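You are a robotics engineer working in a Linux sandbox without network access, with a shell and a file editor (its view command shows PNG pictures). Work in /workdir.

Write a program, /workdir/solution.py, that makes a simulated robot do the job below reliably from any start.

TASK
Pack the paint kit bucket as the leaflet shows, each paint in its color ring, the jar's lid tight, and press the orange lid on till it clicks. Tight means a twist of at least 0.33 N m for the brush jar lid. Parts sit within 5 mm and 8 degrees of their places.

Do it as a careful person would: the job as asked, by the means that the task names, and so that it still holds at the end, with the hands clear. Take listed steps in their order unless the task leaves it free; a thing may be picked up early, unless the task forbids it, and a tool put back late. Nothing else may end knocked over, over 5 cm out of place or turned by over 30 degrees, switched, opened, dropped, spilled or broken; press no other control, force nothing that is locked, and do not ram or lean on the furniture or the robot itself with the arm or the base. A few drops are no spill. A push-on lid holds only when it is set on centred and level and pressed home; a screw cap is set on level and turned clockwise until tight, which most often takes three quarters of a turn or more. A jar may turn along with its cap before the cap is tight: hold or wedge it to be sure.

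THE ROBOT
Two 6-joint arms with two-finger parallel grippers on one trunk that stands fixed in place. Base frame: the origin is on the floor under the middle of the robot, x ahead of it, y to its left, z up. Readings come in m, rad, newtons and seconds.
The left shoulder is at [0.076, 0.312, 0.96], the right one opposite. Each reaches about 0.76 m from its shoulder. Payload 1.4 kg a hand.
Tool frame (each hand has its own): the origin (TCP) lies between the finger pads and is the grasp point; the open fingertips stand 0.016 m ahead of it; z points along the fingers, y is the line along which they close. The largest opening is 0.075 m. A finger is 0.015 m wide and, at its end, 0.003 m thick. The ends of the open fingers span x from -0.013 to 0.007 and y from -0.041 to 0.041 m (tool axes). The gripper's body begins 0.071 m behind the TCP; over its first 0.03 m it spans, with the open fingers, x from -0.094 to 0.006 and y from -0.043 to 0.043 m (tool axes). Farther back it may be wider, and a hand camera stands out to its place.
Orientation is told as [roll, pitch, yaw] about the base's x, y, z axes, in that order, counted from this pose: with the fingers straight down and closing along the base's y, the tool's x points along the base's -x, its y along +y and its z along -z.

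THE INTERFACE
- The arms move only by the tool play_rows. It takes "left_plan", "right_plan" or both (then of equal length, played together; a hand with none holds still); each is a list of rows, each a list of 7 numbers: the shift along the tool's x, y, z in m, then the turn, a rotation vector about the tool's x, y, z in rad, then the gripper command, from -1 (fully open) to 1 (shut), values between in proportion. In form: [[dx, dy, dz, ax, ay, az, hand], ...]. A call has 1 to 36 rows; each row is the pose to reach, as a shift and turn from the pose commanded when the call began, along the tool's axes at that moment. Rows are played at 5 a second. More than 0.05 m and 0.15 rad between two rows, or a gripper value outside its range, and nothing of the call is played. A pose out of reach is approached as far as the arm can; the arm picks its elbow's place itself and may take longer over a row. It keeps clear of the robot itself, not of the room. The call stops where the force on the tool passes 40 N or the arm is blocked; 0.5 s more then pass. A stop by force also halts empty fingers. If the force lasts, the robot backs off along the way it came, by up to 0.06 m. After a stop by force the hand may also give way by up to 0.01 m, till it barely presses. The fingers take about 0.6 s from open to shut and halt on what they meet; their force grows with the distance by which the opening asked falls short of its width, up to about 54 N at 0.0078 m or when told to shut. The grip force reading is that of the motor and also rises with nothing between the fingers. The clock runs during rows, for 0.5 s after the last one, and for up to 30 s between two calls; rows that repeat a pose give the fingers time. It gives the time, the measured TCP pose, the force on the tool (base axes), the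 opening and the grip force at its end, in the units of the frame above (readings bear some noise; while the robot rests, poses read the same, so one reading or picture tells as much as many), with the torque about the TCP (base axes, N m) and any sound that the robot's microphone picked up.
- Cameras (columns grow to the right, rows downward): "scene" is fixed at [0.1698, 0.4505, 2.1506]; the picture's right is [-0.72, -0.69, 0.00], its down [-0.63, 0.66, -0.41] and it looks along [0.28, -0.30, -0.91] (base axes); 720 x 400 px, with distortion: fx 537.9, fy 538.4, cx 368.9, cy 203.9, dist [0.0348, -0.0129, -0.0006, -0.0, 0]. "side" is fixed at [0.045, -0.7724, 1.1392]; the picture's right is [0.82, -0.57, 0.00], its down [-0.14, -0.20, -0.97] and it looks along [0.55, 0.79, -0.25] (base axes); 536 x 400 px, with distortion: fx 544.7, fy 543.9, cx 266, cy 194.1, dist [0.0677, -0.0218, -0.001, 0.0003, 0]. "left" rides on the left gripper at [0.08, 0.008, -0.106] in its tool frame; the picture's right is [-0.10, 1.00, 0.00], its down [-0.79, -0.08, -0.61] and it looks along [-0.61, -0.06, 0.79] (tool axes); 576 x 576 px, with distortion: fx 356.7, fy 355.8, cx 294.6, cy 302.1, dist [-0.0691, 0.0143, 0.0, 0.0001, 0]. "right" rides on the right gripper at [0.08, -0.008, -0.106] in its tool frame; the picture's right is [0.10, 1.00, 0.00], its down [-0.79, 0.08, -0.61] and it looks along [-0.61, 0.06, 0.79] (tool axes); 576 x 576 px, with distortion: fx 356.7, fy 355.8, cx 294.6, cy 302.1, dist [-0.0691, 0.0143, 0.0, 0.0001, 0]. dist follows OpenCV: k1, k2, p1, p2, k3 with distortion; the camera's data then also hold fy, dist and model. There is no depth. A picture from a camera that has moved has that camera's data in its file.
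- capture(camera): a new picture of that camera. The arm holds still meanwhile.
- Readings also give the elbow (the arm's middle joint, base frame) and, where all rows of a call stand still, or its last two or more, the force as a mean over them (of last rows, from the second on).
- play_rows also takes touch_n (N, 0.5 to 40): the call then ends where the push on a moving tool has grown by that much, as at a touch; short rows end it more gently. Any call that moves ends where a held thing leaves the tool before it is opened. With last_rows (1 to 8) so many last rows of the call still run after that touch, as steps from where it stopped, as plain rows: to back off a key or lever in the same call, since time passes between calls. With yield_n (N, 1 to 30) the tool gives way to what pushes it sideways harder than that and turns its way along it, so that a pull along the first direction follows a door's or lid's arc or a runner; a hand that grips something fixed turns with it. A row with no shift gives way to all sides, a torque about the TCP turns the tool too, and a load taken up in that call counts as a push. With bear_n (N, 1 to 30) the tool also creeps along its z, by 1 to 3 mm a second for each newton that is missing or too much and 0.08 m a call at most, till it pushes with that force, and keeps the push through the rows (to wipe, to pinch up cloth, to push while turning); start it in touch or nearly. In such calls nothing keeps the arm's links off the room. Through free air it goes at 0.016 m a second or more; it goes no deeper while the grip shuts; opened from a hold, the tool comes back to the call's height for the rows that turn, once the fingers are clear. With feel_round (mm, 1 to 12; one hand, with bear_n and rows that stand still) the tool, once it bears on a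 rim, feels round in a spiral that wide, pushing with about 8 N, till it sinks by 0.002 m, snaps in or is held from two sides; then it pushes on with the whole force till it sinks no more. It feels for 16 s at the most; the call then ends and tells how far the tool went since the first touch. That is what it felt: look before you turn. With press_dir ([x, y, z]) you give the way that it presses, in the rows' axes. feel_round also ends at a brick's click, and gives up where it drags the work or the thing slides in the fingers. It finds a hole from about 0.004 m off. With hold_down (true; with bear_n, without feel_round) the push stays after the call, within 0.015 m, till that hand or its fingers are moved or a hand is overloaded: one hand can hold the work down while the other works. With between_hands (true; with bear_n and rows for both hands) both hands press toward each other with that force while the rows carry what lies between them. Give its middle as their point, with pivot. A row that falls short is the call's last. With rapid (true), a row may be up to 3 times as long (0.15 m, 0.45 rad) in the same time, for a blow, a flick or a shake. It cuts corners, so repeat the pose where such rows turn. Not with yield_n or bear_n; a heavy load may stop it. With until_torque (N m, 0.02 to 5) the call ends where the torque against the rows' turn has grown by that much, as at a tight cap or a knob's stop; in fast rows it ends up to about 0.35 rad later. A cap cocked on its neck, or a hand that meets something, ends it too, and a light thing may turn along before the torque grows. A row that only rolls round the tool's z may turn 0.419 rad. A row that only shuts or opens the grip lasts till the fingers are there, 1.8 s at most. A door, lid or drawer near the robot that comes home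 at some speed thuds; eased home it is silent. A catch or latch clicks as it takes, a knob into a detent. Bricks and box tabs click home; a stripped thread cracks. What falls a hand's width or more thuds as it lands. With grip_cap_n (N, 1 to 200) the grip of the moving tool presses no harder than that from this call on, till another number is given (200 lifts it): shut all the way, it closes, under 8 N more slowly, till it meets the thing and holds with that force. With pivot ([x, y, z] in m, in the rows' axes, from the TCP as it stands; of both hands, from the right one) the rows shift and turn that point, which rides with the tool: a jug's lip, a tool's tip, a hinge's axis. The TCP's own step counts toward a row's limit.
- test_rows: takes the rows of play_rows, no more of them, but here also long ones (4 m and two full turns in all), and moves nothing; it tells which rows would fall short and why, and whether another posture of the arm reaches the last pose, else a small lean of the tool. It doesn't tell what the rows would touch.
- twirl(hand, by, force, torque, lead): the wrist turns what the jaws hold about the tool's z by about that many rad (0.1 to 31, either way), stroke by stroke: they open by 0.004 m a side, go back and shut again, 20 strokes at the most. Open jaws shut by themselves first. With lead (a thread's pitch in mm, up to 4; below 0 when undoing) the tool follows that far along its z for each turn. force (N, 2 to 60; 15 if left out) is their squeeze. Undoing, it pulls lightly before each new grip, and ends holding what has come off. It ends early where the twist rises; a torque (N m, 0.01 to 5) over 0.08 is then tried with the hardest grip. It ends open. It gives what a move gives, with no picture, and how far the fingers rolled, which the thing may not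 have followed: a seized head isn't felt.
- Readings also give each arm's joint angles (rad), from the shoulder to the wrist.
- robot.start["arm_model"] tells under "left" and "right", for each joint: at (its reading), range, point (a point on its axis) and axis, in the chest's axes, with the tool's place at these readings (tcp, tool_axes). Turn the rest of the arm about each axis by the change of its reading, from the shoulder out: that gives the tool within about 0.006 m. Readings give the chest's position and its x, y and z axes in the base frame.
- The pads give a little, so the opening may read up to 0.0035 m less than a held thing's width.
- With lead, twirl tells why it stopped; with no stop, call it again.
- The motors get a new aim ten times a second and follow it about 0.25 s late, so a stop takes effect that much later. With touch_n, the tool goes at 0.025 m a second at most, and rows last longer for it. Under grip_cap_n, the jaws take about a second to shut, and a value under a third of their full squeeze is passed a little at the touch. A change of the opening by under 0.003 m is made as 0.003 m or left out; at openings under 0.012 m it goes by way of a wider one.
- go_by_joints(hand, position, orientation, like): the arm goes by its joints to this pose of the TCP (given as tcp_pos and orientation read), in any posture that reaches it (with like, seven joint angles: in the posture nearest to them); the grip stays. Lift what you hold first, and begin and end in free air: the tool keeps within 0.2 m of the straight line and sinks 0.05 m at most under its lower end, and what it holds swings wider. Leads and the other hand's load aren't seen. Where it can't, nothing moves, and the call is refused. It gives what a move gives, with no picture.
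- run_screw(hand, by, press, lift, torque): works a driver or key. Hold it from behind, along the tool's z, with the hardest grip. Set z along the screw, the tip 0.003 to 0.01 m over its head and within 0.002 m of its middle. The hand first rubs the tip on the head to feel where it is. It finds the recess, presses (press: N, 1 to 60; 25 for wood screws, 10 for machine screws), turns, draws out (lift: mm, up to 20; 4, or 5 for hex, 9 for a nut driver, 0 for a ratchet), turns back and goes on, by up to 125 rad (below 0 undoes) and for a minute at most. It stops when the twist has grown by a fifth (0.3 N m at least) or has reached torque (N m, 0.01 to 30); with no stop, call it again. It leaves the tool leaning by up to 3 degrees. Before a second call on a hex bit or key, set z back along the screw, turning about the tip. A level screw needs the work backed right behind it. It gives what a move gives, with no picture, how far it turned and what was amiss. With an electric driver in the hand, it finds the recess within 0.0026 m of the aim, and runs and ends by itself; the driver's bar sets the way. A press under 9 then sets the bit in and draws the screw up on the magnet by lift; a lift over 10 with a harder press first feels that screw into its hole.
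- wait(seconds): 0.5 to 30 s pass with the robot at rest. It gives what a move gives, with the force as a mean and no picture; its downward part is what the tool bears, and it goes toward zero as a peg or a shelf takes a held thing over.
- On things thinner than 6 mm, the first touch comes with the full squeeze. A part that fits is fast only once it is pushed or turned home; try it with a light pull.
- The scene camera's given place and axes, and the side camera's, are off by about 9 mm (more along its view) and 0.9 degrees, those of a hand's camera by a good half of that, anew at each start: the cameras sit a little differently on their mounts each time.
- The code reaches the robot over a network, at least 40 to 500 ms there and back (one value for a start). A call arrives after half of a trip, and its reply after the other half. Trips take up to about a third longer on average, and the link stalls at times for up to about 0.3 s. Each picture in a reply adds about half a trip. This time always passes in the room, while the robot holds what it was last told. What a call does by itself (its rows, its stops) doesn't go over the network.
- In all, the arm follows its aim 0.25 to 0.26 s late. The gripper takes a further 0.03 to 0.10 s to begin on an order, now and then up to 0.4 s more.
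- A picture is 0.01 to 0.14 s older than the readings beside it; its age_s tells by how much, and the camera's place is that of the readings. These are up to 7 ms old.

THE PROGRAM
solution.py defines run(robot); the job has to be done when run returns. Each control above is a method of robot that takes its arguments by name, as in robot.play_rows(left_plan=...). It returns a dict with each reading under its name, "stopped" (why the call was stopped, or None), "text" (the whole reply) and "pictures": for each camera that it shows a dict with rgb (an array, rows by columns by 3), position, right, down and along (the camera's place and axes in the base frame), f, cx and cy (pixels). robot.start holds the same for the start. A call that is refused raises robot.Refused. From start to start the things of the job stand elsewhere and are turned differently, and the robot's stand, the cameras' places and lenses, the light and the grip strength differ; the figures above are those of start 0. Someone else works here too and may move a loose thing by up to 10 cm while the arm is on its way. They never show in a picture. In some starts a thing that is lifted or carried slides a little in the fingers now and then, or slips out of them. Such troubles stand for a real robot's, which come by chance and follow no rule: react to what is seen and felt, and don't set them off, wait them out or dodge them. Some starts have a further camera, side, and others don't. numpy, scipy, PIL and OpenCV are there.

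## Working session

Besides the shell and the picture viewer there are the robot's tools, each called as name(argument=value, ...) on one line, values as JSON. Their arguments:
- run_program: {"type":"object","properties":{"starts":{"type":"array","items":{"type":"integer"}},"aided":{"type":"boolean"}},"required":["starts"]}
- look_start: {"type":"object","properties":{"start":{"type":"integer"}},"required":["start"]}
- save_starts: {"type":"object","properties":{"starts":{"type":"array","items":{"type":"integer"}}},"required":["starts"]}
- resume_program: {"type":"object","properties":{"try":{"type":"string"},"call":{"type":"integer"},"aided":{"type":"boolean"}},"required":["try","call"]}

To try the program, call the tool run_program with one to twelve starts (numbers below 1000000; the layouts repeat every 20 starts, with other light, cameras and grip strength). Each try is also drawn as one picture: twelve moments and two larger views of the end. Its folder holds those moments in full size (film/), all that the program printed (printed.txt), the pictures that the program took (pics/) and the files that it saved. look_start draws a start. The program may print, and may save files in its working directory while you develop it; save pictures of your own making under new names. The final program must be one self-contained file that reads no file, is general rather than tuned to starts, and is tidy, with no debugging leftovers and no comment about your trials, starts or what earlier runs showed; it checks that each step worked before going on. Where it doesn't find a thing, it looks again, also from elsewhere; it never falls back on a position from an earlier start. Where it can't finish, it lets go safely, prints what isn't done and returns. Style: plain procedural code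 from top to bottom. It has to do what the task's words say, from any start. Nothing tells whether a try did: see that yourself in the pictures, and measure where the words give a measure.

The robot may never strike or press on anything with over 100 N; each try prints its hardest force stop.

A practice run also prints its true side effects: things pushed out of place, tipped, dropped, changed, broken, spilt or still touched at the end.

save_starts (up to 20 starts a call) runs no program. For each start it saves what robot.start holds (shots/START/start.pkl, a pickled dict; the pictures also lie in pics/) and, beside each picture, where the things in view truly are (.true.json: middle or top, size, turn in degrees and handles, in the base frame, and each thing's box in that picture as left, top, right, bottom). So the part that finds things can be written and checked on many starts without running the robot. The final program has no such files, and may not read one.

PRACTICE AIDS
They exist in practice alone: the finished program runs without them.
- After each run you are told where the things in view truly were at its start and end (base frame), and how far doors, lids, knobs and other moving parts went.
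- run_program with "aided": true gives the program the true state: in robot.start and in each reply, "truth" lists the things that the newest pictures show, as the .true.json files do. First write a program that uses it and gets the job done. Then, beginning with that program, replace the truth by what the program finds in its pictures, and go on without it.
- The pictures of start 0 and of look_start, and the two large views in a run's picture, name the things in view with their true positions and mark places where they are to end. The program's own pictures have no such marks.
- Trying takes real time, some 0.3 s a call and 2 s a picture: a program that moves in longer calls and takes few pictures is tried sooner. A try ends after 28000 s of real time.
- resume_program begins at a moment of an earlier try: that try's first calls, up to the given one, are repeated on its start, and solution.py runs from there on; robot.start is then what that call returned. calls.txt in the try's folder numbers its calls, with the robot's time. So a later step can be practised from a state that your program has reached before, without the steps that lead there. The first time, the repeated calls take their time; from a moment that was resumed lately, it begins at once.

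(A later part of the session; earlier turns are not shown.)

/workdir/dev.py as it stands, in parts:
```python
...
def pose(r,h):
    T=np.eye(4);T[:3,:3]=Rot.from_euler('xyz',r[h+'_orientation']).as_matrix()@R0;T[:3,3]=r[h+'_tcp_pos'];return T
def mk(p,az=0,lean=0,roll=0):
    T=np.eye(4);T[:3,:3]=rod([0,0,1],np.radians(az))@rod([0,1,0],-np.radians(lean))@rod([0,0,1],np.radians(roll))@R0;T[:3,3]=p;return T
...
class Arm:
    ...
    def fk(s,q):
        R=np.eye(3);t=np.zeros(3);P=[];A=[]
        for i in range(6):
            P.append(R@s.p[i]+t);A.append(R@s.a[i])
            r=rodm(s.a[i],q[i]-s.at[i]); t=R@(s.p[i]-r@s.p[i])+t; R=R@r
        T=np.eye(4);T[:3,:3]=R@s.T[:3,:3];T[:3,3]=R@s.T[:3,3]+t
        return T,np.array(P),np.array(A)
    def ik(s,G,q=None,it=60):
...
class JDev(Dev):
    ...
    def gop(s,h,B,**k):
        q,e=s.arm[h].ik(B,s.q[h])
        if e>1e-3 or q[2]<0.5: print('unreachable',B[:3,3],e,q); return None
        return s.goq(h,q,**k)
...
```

```bash
cd /workdir; python3 - <<'E'
import pickle,numpy as np
np.set_printoptions(precision=1,suppress=True,linewidth=200,formatter={'float':lambda v:'%6.1f'%v})
for s in (1,2):
    O=pickle.load(open(f'runs/007_start{s}/log.pkl','rb'))
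    for o in O[:14]+O[26:34]:
        print(o['n'],o['hold'],'want',(o['qt']-o['q0'])*1e3,'err',(o['q1']-o['qt'])*o['s1']*1e3,''.join('r' if a!=b else '.' for a,b in zip(o['s0'],o['s1'])),'lag',(o['qc']-o['q1'])*1e3,o['err']*1e3)
    print()
E
```

```text
2 2 want [  -2.2   23.1  -13.5   -6.1  -10.0  -11.0] err [  -2.3    3.6   -5.1   -1.8   -5.2   -1.2] ...... lag [  -4.4   19.4  -18.7   -7.9  -15.2  -12.2] [  -1.8   -0.0   -2.5]
5 0 want [  -3.0   -2.9  -11.2    3.6   -5.3   -1.9] err [  -1.4   -2.5   12.8   25.9    4.9    5.5] .r.r.. lag [  -5.8  -28.1   -5.8    0.2  -10.3   -6.7] [  -3.1    1.1    2.4]
1 0 want [  -3.5   -2.6   15.1  -28.1    4.5    3.4] err [  -1.7    3.0   20.5   17.9    5.0   11.5] ..rrrr lag [  -7.5  -25.1   11.7  -15.9   14.6   13.8] [  -0.9    0.3   -4.1]
1 0 want [   6.2   13.0  -25.6   13.0   -3.7   -3.7] err [  -0.3   -2.9    6.4    2.9    1.3    7.2] rrrrrr lag [   6.8   22.8  -19.8   15.3  -14.1  -11.0] [   1.0   -0.2    2.6]
5 0 want [  -8.1    3.1  160.4 -157.0   -0.2   -1.1] err [  -1.6    4.0    3.4    3.8    2.6    3.4] r.rr.. lag [  -8.8   18.8   14.8  -14.9  -11.3   -7.7] [  -0.3    0.8   -2.2]
5 2 want [   0.6  -32.5 -114.7  143.6    2.9    5.5] err [   2.2   -0.5    7.4   13.4    3.4   14.0] rrrrrr lag [   3.0  -26.8  -15.8    5.7   15.3   10.3] [  -1.4    0.8    1.7]
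1 2 want [  -3.9   11.5  -16.2   -1.9   -3.7  -15.7] err [   4.2   -3.3   -5.6   21.7    6.8   13.9] rr.rrr lag [  -6.8   21.6  -21.5   -6.7   -7.9   -7.8] [   3.9   -1.0   -0.3]
1 2 want [  12.7   12.3  -19.3   26.3    8.3   22.3] err [  -1.4    1.0    4.1   20.8   10.9   12.4] r..rrr lag [   8.6   20.6  -17.4    6.6   11.2   11.8] [  -4.0   -1.8    0.8]
5 2 want [  -7.7   25.8  123.4 -166.9  -12.5  -21.4] err [  -1.3    1.0    7.5   16.9    5.0   10.5] r.rrrr lag [  -6.7   19.6   13.1  -10.5  -13.8   -9.7] [   1.9    0.8   -2.2]
5 0 want [   2.7  -23.7 -127.6  159.6    5.7   14.5] err [   1.9    3.3    2.2    7.0    1.5    8.8] rrrrrr lag [   5.4  -22.2  -22.7   16.4   14.7   13.5] [  -1.1    0.8    1.7]
1 0 want [  -4.9  -11.6   14.7   -4.7   -2.0  -11.7] err [   0.1   -5.2    0.6    4.3    0.5    3.1] r.rrrr lag [  -8.5  -27.4   14.7  -13.2  -14.8  -15.4] [   0.8   -0.1   -1.9]
1 0 want [   1.4   -5.8    3.1    1.1    0.8    4.4] err [   4.1   11.0   13.5    2.0    3.0    6.0] r..rrr lag [   1.4  -16.4    1.2   18.8   12.1   10.6] [  -3.9    1.2    0.3]
5 0 want [  -1.8   42.7   99.0 -146.3   -2.6   -3.8] err [   3.9   10.3  -15.1   -3.4    4.5    8.7] rr.rrr lag [  -8.8   18.3   16.3  -18.6  -13.3  -12.7] [   3.1   -1.0    0.2]
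5 2 want [   2.0  -39.7 -108.2  149.3    4.2    6.9] err [   2.9    5.7    0.4    4.7    7.1   11.7] rrrrrr lag [   2.4  -21.1  -21.3   10.7    9.6    7.6] [  -1.0    0.4    2.0]
5 0 want [  -3.8    7.0  -21.4   12.7   -0.7   -4.7] err [   2.6   -0.8   -2.2   -5.2    3.7    2.8] r...r. lag [  -8.4   23.0  -19.8   13.5  -12.6   -7.8] [   1.0   -0.3   -0.0]
1 0 want [   7.5  -18.9   34.5  -11.8    5.8    7.3] err [  -1.2   -4.4   12.4    6.9    2.5   13.6] rrrrrr lag [   6.8  -26.4    5.8  -13.6   14.9   10.7] [  -0.9   -1.0   -5.5]
1 0 want [   9.1   17.6  -39.7   12.4    0.8   -6.5] err [  -0.1  -12.9    1.3   -1.9    5.2   10.6] .rrr.r lag [   6.9   31.5  -30.9   22.3    9.6  -10.8] [   1.1   -0.9    6.5]
5 0 want [  -8.1   -3.9  195.6 -175.8   -8.7    3.1] err [   0.1  -10.5    1.1    0.0   12.0   10.0] rrrrrr lag [  -6.9  -24.0    6.0  -11.7   -8.4   11.2] [  -1.6    1.8   -5.3]
5 2 want [   5.7  -10.0 -173.8  172.4   14.3   -4.9] err [  -0.2    1.7    3.5    6.9    8.3   15.3] r.rrrr lag [   7.3  -22.3  -28.5   15.4   13.3   -5.5] [   0.4   -2.2    1.7]
1 2 want [ -11.2   17.3  -28.9    9.6  -13.1    5.0] err [   0.3    3.8   13.4    8.6    5.8   17.2] rr..rr lag [  -6.5   18.9  -15.0    6.8  -10.9    9.2] [  -0.2    1.6    1.7]
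1 2 want [  13.3   -8.2   37.0  -27.4   11.3   -5.5] err [   2.0    1.4   16.0   16.0   10.6   13.8] rrrrrr lag [   5.5  -24.7    7.0  -11.2    8.5   -9.0] [   1.1   -0.9   -3.0]
5 2 want [  -6.4   -9.8  147.9 -136.9  -12.5    9.8] err [  -0.5   -3.4   -6.0   -2.3   10.2   11.7] r...rr lag [  -9.0  -28.1   13.0  -13.5  -11.3   11.4] [  -0.4    2.5   -0.1]

2 2 want [   1.0   15.6   15.1  -15.2   -3.8   -4.0] err [  -1.2    0.8    0.5    1.8   -3.3   -1.8] ...... lag [   2.2   14.7   14.6  -13.4   -7.1   -5.7] [   0.3   -0.9   -0.4]
5 0 want [   0.5   -0.1   -6.5    7.1   -3.4   -2.5] err [   1.3    5.7   13.2   15.1   -4.6   -3.3] ..rr.. lag [   0.3    9.2  -10.1    5.4  -11.6   -9.0] [  -0.4   -0.1    1.4]
1 0 want [  -3.5   -5.7   15.5  -17.4   -4.9   -5.4] err [   9.4    5.3   -0.7    4.5    1.1    0.4] rrrr.. lag [  -4.3  -30.5   28.6  -24.1  -10.5   -8.7] [   1.3   -3.2    2.0]
1 0 want [  17.3   15.2   -4.4   -0.4    2.5    8.1] err [   0.7   -6.3  -11.3   10.4    6.4    7.5] rrr.rr lag [   9.1   20.8  -20.7  -13.3   13.1   15.8] [  -0.3   -0.5   -0.7]
5 0 want [  -9.0    6.4  142.7 -143.7   -7.9  -15.8] err [   1.9    1.2    6.1    1.6    8.5    8.8] r.r.rr lag [  -3.0   19.6   11.2  -11.7   -8.4   -7.4] [  -1.5    0.3   -1.9]
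5 2 want [   4.1  -29.6 -117.5  141.5    8.9   10.9] err [   8.4    3.2    4.7    8.7   15.2   18.1] rrrrrr lag [   2.6  -22.2  -22.1   13.6    6.4    6.5] [  -0.9    1.2    2.3]
1 2 want [ -10.1   15.3  -18.8    2.8  -15.5  -19.8] err [   6.8    9.3   -0.5   -0.0   14.6   15.6] rr..rr lag [  -4.5   13.5  -22.6   13.6   -9.1   -9.9] [  -0.2   -0.7   -3.3]
1 2 want [  15.3   -0.3  -14.2    4.7   16.0   24.0] err [   0.7    0.7    5.9    3.9    8.7    9.5] r...rr lag [   8.8   13.2  -16.7    9.7   12.2   12.6] [   0.6   -0.8    1.3]
5 2 want [  -9.7   26.0  125.4 -150.0  -10.3  -18.5] err [  -1.2   -7.4   10.7   11.7    6.8    9.7] r.rrrr lag [  -6.4   20.6   10.6  -12.6  -10.9   -9.7] [   0.1    1.1   -0.1]
5 0 want [   2.9  -15.1 -130.9  154.4    7.5   13.6] err [   2.8    0.6    8.6    5.9   11.4   13.6] rrrrrr lag [   4.8  -23.8  -18.7   15.5    7.6    8.7] [   0.8   -0.3    2.4]
1 0 want [  -5.8  -14.2   21.1   -3.6  -12.0  -16.5] err [   0.3   -3.3   -2.3    2.4    9.9    5.2] r.rrrr lag [  -8.9  -27.1   21.5  -16.1  -12.4  -18.1] [   1.1    1.3   -0.5]
1 0 want [   1.6   -3.8    6.0   -0.8   10.2    6.5] err [   2.7    0.1    1.2    4.6    4.1    0.7] r...rr lag [   2.4  -27.0   20.3  -11.5   13.4   13.2] [   0.8    0.3   -0.3]
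5 0 want [  -0.4   31.7  111.5 -139.7   -3.7    1.5] err [   1.4    0.3    5.5   -6.7    8.3    4.3] .r..r. lag [   1.4   17.7   14.8  -18.2   -8.3    8.9] [  -3.3    2.1   -1.4]
5 2 want [  -3.2  -29.6 -128.9  145.9    8.0   -6.2] err [   7.4   12.2   -2.4    2.1   11.7   12.2] rrrrrr lag [  -5.1  -15.1  -25.6   13.7   10.0  -10.9] [  -1.1   -5.1    3.5]
5 0 want [   0.3   10.9  -31.5   23.3    4.6   -4.1] err [   6.3   -3.6   -3.3    2.2    8.5   -3.3] ...... lag [   6.2   21.2  -23.0   15.1    9.8   -4.6] [  -1.9    0.8    0.6]
1 0 want [  -1.3  -16.1   33.4  -19.1   -6.4    1.1] err [   4.5   -8.9   -9.7   -8.1    7.4   15.7] rrrrrr lag [  -3.3  -32.7   24.7  -27.0  -12.8   11.7] [   0.1   -0.2   -1.7]
1 0 want [  12.3   13.2  -17.6   -2.6   10.7   -8.6] err [   4.4   -8.3   -9.3   11.4    5.0   11.1] rrr.rr lag [   6.2   20.5  -22.6  -15.6   12.2   -9.2] [   0.3    1.1    1.7]
5 0 want [ -12.6   -8.6  185.1 -166.3   -8.5    3.7] err [   0.6   -1.5   -6.5   -7.8    8.2   14.5] rrr.rr lag [  -7.1  -26.0   21.9  -23.4   -9.7    8.3] [  -1.1    1.3    0.6]
5 2 want [   6.2   -1.0 -166.3  164.6   10.5   -9.5] err [   3.8    4.1   -3.1   -3.3   15.0   15.9] r.rrrr lag [   3.1  -21.9  -19.2   13.9    5.4   -7.8] [   0.9   -1.1    1.5]
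1 2 want [ -15.2   19.7  -35.5   19.8  -19.8    5.6] err [   6.9    5.6   -4.4   -5.9   15.8   13.8] rr..rr lag [  -4.0   17.4  -23.6   19.7   -8.8   10.4] [   0.3    0.1   -4.0]
1 2 want [  19.9  -10.1   19.2  -13.0   21.3   -2.0] err [   5.7   -0.5   -6.1   -5.2   11.8   12.5] rrrrrr lag [   4.2  -28.0   20.5  -19.4    9.5   -9.2] [   0.2    0.4    1.8]
5 2 want [ -10.1  -11.7  170.1 -158.1  -13.6    8.5] err [   4.1   -3.0   -1.2   -0.1   12.4   16.6] r...rr lag [  -5.7  -31.0   21.7  -19.6   -8.1    6.3] [  -0.4    0.7   -1.4]
```

```bash
cd /workdir; cat > tmp/exp_ctl2.py <<'E'
import sys; sys.path.insert(0,'/workdir')
from dev import *
def run(robot):
    d=JDev(robot); out=[]
    h='right'; a=d.arm[h]
    def meas(): return a.ik(pose(d.last,h),d.q[h])[0]
    def play(qs,tag):
        R=[]
        for q in qs:
            M=np.linalg.inv(d.cmd[h])@a.fk(q)[0]; R.append([*M[:3,3],*Rot.from_matrix(M[:3,:3]).as_rotvec(),-1])
        d.last=robot.play_rows(right_plan=R); d.q[h]=qs[-1]; d.cmd[h]=a.fk(qs[-1])[0]
        out.append((tag,d.last['time_s'],qs[-1]-q0,meas()-q0))
    def wait(t):
        d.last=robot.wait(seconds=t); out.append(('wait',d.last['time_s'],d.q[h]-q0,meas()-q0))
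    d.gop(h,mk([0.45,-0.2,0.97],15,15),quiet=True,hold=2); q0=d.q[h].copy(); u=np.array([.5,1,1,-1,1,1])
    play([q0+u*0.02*k for k in (1,2,3)],'step')
    for t in(.5,.5,1,3): wait(t)
    for k in range(8): play([d.q[h]+u*0.003],'up')
    for k in range(20): play([d.q[h]-u*0.004],'down')
    for t in(.5,2): wait(t)
    for A in (0.03,0.05):
      for k in range(4):
        c=q0+u*0.01*(-1)**k
        play([c+u*A*(-1)**i*(1-i/8) for i in range(9)],'dither')
    wait(2)
    pickle.dump(out,open('log.pkl','wb'))
E
cp tmp/exp_ctl2.py solution.py
```

```text
(no output)
```

run_program(starts=[1], aided=true)

```text
start 1: the program crashed; ended at 61 s after 41 calls; force stops 0; side effects: none; picture: runs/008_start1/film.png
truly, at the start (base frame, m): paint caddy middle [0.505, -0.29, 0.791], turned -90.0 degrees; travel paint middle [0.455, 0.253, 0.79], turned -16.0 degrees; travel paint middle [0.525, 0.385, 0.79], turned 95.0 degrees; travel paint middle [0.455, 0.385, 0.79], turned -90.0 degrees; travel paint middle [0.525, 0.253, 0.79], turned 169.0 degrees; travel paint middle [0.455, 0.187, 0.79], turned 21.0 degrees; travel paint middle [0.455, 0.319, 0.79], turned -53.0 degrees; varnish bottle middle [0.525, 0.319, 0.79], turned -10.0 degrees; brush jar middle [0.525, 0.187, 0.787], turned -90.0 degrees; brush tray middle [0.68, -0.295, 0.766], turned -90.0 degrees; short foam brush middle [0.445, -0.01, 0.757], turned -90.0 degrees; sponge dauber middle [0.45, -0.14, 0.764], turned -90.0 degrees; short foam brush middle [0.5, -0.01, 0.757], turned -90.0 degrees; sponge dauber middle [0.515, -0.14, 0.764], turned -90.0 degrees; brush jar lid middle [0.455, 0.13, 0.757], turned -90.0 degrees; paint kit lid middle [0.665, 0.285, 0.768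], turned -90.0 degrees
truly, at the end (base frame, m): paint caddy middle [0.505, -0.29, 0.791], turned -90.0 degrees; travel paint middle [0.455, 0.253, 0.79], turned -16.0 degrees; travel paint middle [0.525, 0.385, 0.79], turned 95.0 degrees; travel paint middle [0.455, 0.385, 0.79], turned -90.0 degrees; travel paint middle [0.525, 0.253, 0.79], turned 169.0 degrees; travel paint middle [0.455, 0.187, 0.79], turned 21.0 degrees; travel paint middle [0.455, 0.319, 0.79], turned -53.0 degrees; varnish bottle middle [0.525, 0.319, 0.79], turned -10.0 degrees; brush jar middle [0.525, 0.187, 0.787], turned -90.0 degrees; brush tray middle [0.68, -0.295, 0.766], turned -90.0 degrees; short foam brush middle [0.445, -0.01, 0.757], turned -90.0 degrees; sponge dauber middle [0.45, -0.14, 0.764], turned -90.0 degrees; short foam brush middle [0.5, -0.01, 0.757], turned -90.0 degrees; sponge dauber middle [0.515, -0.14, 0.764], turned -90.0 degrees; brush jar lid middle [0.455, 0.13, 0.757], turned -90.0 degrees; paint kit lid middle [0.665, 0.285, 0.768], turned -90.0 degrees
Traceback (most recent call last):
  File "solution.py", line 24, in run
    play([c+u*A*(-1)**i*(1-i/8) for i in range(9)],'dither')
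    ~~~~^^^^^^^^^^^^^^^^^^^^^^^^^^^^^^^^^^^^^^^^^^^^^^^^^^^^
  File "solution.py", line 11, in play
    d.last=robot.play_rows(right_plan=R); d.q[h]=qs[-1]; d.cmd[h]=a.fk(qs[-1])[0]
           ~~~~~~~~~~~~~~~^^^^^^^^^^^^^^
Refused: row 2 steps farther than a row can; nothing moved
```

```bash
cd /workdir; python3 - <<'E'
import pickle,numpy as np
np.set_printoptions(precision=1,suppress=True,linewidth=200,formatter={'float':lambda v:'%6.1f'%v})
for t,tm,c,m in pickle.load(open(f'runs/008_start1/log.pkl','rb')): print('%6s'%t,tm,'cmd %.0f'%(c[1]*1e3),'meas',m*1e3,'lag',(c-m)*1e3)
E
```

```text
Traceback (most recent call last):
  File "<stdin>", line 3, in <module>
FileNotFoundError: [Errno 2] No such file or directory: 'runs/008_start1/log.pkl'
```

```bash
cd /workdir; sed -i 's/for A in (0.03,0.05):/for A in (0.02,0.03):/' tmp/exp_ctl2.py; cp tmp/exp_ctl2.py solution.py
```

```text
(no output)
```

run_program(starts=[1], aided=true)

```text
start 1: the program ran to its end; ended at 74 s after 45 calls; force stops 0; side effects: none; picture: runs/009_start1/film.png
truly, at the start (base frame, m): paint caddy middle [0.505, -0.29, 0.791], turned -90.0 degrees; travel paint middle [0.455, 0.253, 0.79], turned -16.0 degrees; travel paint middle [0.525, 0.385, 0.79], turned 95.0 degrees; travel paint middle [0.455, 0.385, 0.79], turned -90.0 degrees; travel paint middle [0.525, 0.253, 0.79], turned 169.0 degrees; travel paint middle [0.455, 0.187, 0.79], turned 21.0 degrees; travel paint middle [0.455, 0.319, 0.79], turned -53.0 degrees; varnish bottle middle [0.525, 0.319, 0.79], turned -10.0 degrees; brush jar middle [0.525, 0.187, 0.787], turned -90.0 degrees; brush tray middle [0.68, -0.295, 0.766], turned -90.0 degrees; short foam brush middle [0.445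, -0.01, 0.757], turned -90.0 degrees; sponge dauber middle [0.45, -0.14, 0.764], turned -90.0 degrees; short foam brush middle [0.5, -0.01, 0.757], turned -90.0 degrees; sponge dauber middle [0.515, -0.14, 0.764], turned -90.0 degrees; brush jar lid middle [0.455, 0.13, 0.757], turned -90.0 degrees; paint kit lid middle [0.665, 0.285, 0.768], turned -90.0 degrees
truly, at the end (base frame, m): paint caddy middle [0.505, -0.29, 0.791], turned -90.0 degrees; travel paint middle [0.455, 0.253, 0.79], turned -16.0 degrees; travel paint middle [0.525, 0.385, 0.79], turned 95.0 degrees; travel paint middle [0.455, 0.385, 0.79], turned -90.0 degrees; travel paint middle [0.525, 0.253, 0.79], turned 169.0 degrees; travel paint middle [0.455, 0.187, 0.79], turned 21.0 degrees; travel paint middle [0.455, 0.319, 0.79], turned -53.0 degrees; varnish bottle middle [0.525, 0.319, 0.79], turned -10.0 degrees; brush jar middle [0.525, 0.187, 0.787], turned -90.0 degrees; brush tray middle [0.68, -0.295, 0.766], turned -90.0 degrees; short foam brush middle [0.445, -0.01, 0.757], turned -90.0 degrees; sponge dauber middle [0.45, -0.14, 0.764], turned -90.0 degrees; short foam brush middle [0.5, -0.01, 0.757], turned -90.0 degrees; sponge dauber middle [0.515, -0.14, 0.764], turned -90.0 degrees; brush jar lid middle [0.455, 0.13, 0.757], turned -90.0 degrees; paint kit lid middle [0.665, 0.285, 0.768], turned -90.0 degrees
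```

```bash
cd /workdir; python3 - <<'E'
import pickle,numpy as np
np.set_printoptions(precision=1,suppress=True,linewidth=200,formatter={'float':lambda v:'%5.1f'%v})
for t,tm,c,m in pickle.load(open(f'runs/009_start1/log.pkl','rb')): print('%6s'%t,tm,'cmd %.0f'%(c[1]*1e3),'meas',m*1e3,'lag',(c-m)*1e3)
E
```

```text
  step 4.3 cmd 60 meas [ 21.8  37.3  50.8 -41.1  43.0  43.5] lag [  8.2  22.7   9.2 -18.9  17.0  16.5]
  wait 5.7 cmd 60 meas [ 23.0  38.0  54.2 -53.8  48.7  49.4] lag [  7.0  22.0   5.8  -6.2  11.3  10.6]
  wait 7.2 cmd 60 meas [ 23.3  37.7  55.0 -54.4  48.6  48.8] lag [  6.7  22.3   5.0  -5.6  11.4  11.2]
  wait 9.1 cmd 60 meas [ 23.7  37.0  56.8 -55.4  48.6  49.1] lag [  6.3  23.0   3.2  -4.6  11.4  10.9]
  wait 13.0 cmd 60 meas [ 23.8  38.3  55.6 -53.6  48.6  49.2] lag [  6.2  21.7   4.4  -6.4  11.4  10.8]
    up 14.1 cmd 63 meas [ 24.2  45.4  55.2 -53.0  49.0  52.7] lag [  7.3  17.6   7.8 -10.0  14.0  10.3]
    up 15.3 cmd 66 meas [ 24.4  45.6  57.4 -57.2  51.8  55.8] lag [  8.6  20.4   8.6  -8.8  14.2  10.2]
    up 16.4 cmd 69 meas [ 25.8  44.3  63.8 -63.9  56.1  61.1] lag [  8.7  24.7   5.2  -5.1  12.9   7.9]
    up 17.5 cmd 72 meas [ 26.8  49.5  61.8 -63.0  57.5  64.0] lag [  9.2  22.5  10.2  -9.0  14.5   8.0]
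    up 18.7 cmd 75 meas [ 29.1  50.2  65.7 -69.2  62.3  67.2] lag [  8.4  24.8   9.3  -5.8  12.7   7.8]
    up 19.8 cmd 78 meas [ 30.9  57.6  70.8 -71.3  66.1  69.1] lag [  8.1  20.4   7.2  -6.7  11.9   8.9]
    up 20.9 cmd 81 meas [ 31.3  61.8  69.1 -69.9  66.0  69.6] lag [  9.2  19.2  11.9 -11.1  15.0  11.4]
    up 22.1 cmd 84 meas [ 34.1  61.9  71.3 -73.2  72.4  76.2] lag [  7.9  22.1  12.7 -10.8  11.6   7.8]
  down 23.2 cmd 80 meas [ 33.8  64.0  70.0 -72.1  72.4  76.9] lag [  6.2  16.0  10.0  -7.9   7.6   3.1]
  down 24.4 cmd 76 meas [ 33.8  63.6  70.6 -72.3  72.4  77.0] lag [  4.2  12.4   5.4  -3.7   3.6  -1.0]
  down 25.5 cmd 72 meas [ 33.1  63.5  70.0 -71.7  72.1  75.3] lag [  2.9   8.5   2.0  -0.3  -0.1  -3.3]
  down 26.6 cmd 68 meas [ 33.9  63.5  70.0 -71.6  72.2  76.0] lag [  0.1   4.5  -2.0   3.6  -4.2  -8.0]
  down 27.8 cmd 64 meas [ 30.7  63.4  68.5 -70.2  70.0  74.9] lag [  1.3   0.6  -4.5   6.2  -6.0 -10.9]
  down 28.9 cmd 60 meas [ 30.3  62.7  69.8 -68.0  69.5  73.5] lag [ -0.3  -2.7  -9.8   8.0  -9.5 -13.5]
  down 30.0 cmd 56 meas [ 29.3  63.6  64.1 -59.6  67.0  66.7] lag [ -1.3  -7.6  -8.1   3.6 -11.0 -10.7]
  down 31.1 cmd 52 meas [ 27.6  62.4  63.7 -56.5  62.2  63.1] lag [ -1.6 -10.4 -11.7   4.5 -10.2 -11.1]
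  down 32.6 cmd 48 meas [ 28.1  63.8  53.0 -49.2  62.0  61.6] lag [ -4.1 -15.8  -5.0   1.2 -14.0 -13.6]
  down 33.7 cmd 44 meas [ 26.8  62.9  53.4 -49.3  55.1  57.4] lag [ -4.8 -18.9  -9.4   5.3 -11.1 -13.4]
  down 34.9 cmd 40 meas [ 26.5  61.5  54.6 -47.5  52.8  51.2] lag [ -6.5 -21.5 -14.6   7.5 -12.8 -11.2]
  down 36.0 cmd 36 meas [ 26.3  59.0  56.7 -48.4  49.9  46.1] lag [ -8.3 -23.0 -20.7  12.4 -13.9 -10.1]
  down 37.2 cmd 32 meas [ 25.1  61.4  48.8 -40.1  47.0  41.9] lag [ -9.1 -29.4 -16.8   8.1 -15.0  -9.9]
  down 38.3 cmd 28 meas [ 21.9  57.8  44.6 -36.5  41.9  40.7] lag [ -7.9 -29.8 -16.6   8.5 -13.9 -12.7]
  down 39.5 cmd 24 meas [ 18.4  55.5  37.7 -32.7  35.5  33.4] lag [ -6.4 -31.5 -13.7   8.7 -11.5  -9.4]
  down 40.6 cmd 20 meas [ 17.0  53.9  31.2 -24.8  33.2  32.0] lag [ -7.0 -33.9 -11.2   4.8 -13.2 -12.0]
  down 41.7 cmd 16 meas [ 13.9  46.5  27.7 -21.1  28.9  25.0] lag [ -5.9 -30.5 -11.7   5.1 -12.9  -9.0]
  down 42.8 cmd 12 meas [ 12.3  40.6  25.5 -19.1  23.0  20.5] lag [ -6.3 -28.6 -13.5   7.1 -11.0  -8.5]
  down 44.0 cmd 8 meas [ 10.6  38.4  16.7 -13.2  20.3  16.9] lag [ -6.6 -30.4  -8.7   5.2 -12.3  -8.9]
  down 45.1 cmd 4 meas [  8.8  32.8  15.0  -9.0  13.2  12.2] lag [ -6.8 -28.8 -11.0   5.0  -9.2  -8.2]
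  wait 46.5 cmd 4 meas [  8.5  30.4  14.7  -8.3  12.1  11.9] lag [ -6.5 -26.4 -10.7   4.3  -8.1  -7.9]
  wait 49.4 cmd 4 meas [  7.9  28.9  15.3  -9.5  12.0  11.3] lag [ -5.9 -24.9 -11.3   5.5  -8.0  -7.3]
dither 52.2 cmd 10 meas [  8.0  29.2  14.5  -8.9  13.0  11.4] lag [ -3.0 -19.2  -4.5  -1.1  -3.0  -1.4]
dither 54.9 cmd -10 meas [  0.1   9.7   0.3   6.8  -1.0  -5.0] lag [ -5.1 -19.7 -10.3   3.2  -9.0  -5.0]
dither 57.6 cmd 10 meas [  1.6  10.6   0.7  -2.5   2.0   3.3] lag [  3.4  -0.6   9.3  -7.5   8.0   6.7]
dither 60.4 cmd -10 meas [ -1.8   9.9  -2.1   4.0  -3.6  -6.8] lag [ -3.2 -19.9  -7.9   6.0  -6.4  -3.2]
dither 63.1 cmd 10 meas [  2.7  10.5   6.5  -5.3   6.7   6.3] lag [  2.3  -0.5   3.5  -4.7   3.3   3.7]
dither 65.8 cmd -10 meas [ -1.7   9.0  -4.4   8.2  -1.1  -4.7] lag [ -3.3 -19.0  -5.6   1.8  -8.9  -5.3]
dither 68.6 cmd 10 meas [  2.5  10.1   6.1  -5.4   6.2   8.0] lag [  2.5  -0.1   3.9  -4.6   3.8   2.0]
dither 71.3 cmd -10 meas [ -1.3   7.5   4.3   4.0  -3.4  -6.3] lag [ -3.7 -17.5 -14.3   6.0  -6.6  -3.7]
  wait 74.2 cmd -10 meas [ -1.5   6.7   4.0   3.1  -3.5  -6.5] lag [ -3.5 -16.7 -14.0   6.9  -6.5  -3.5]
```

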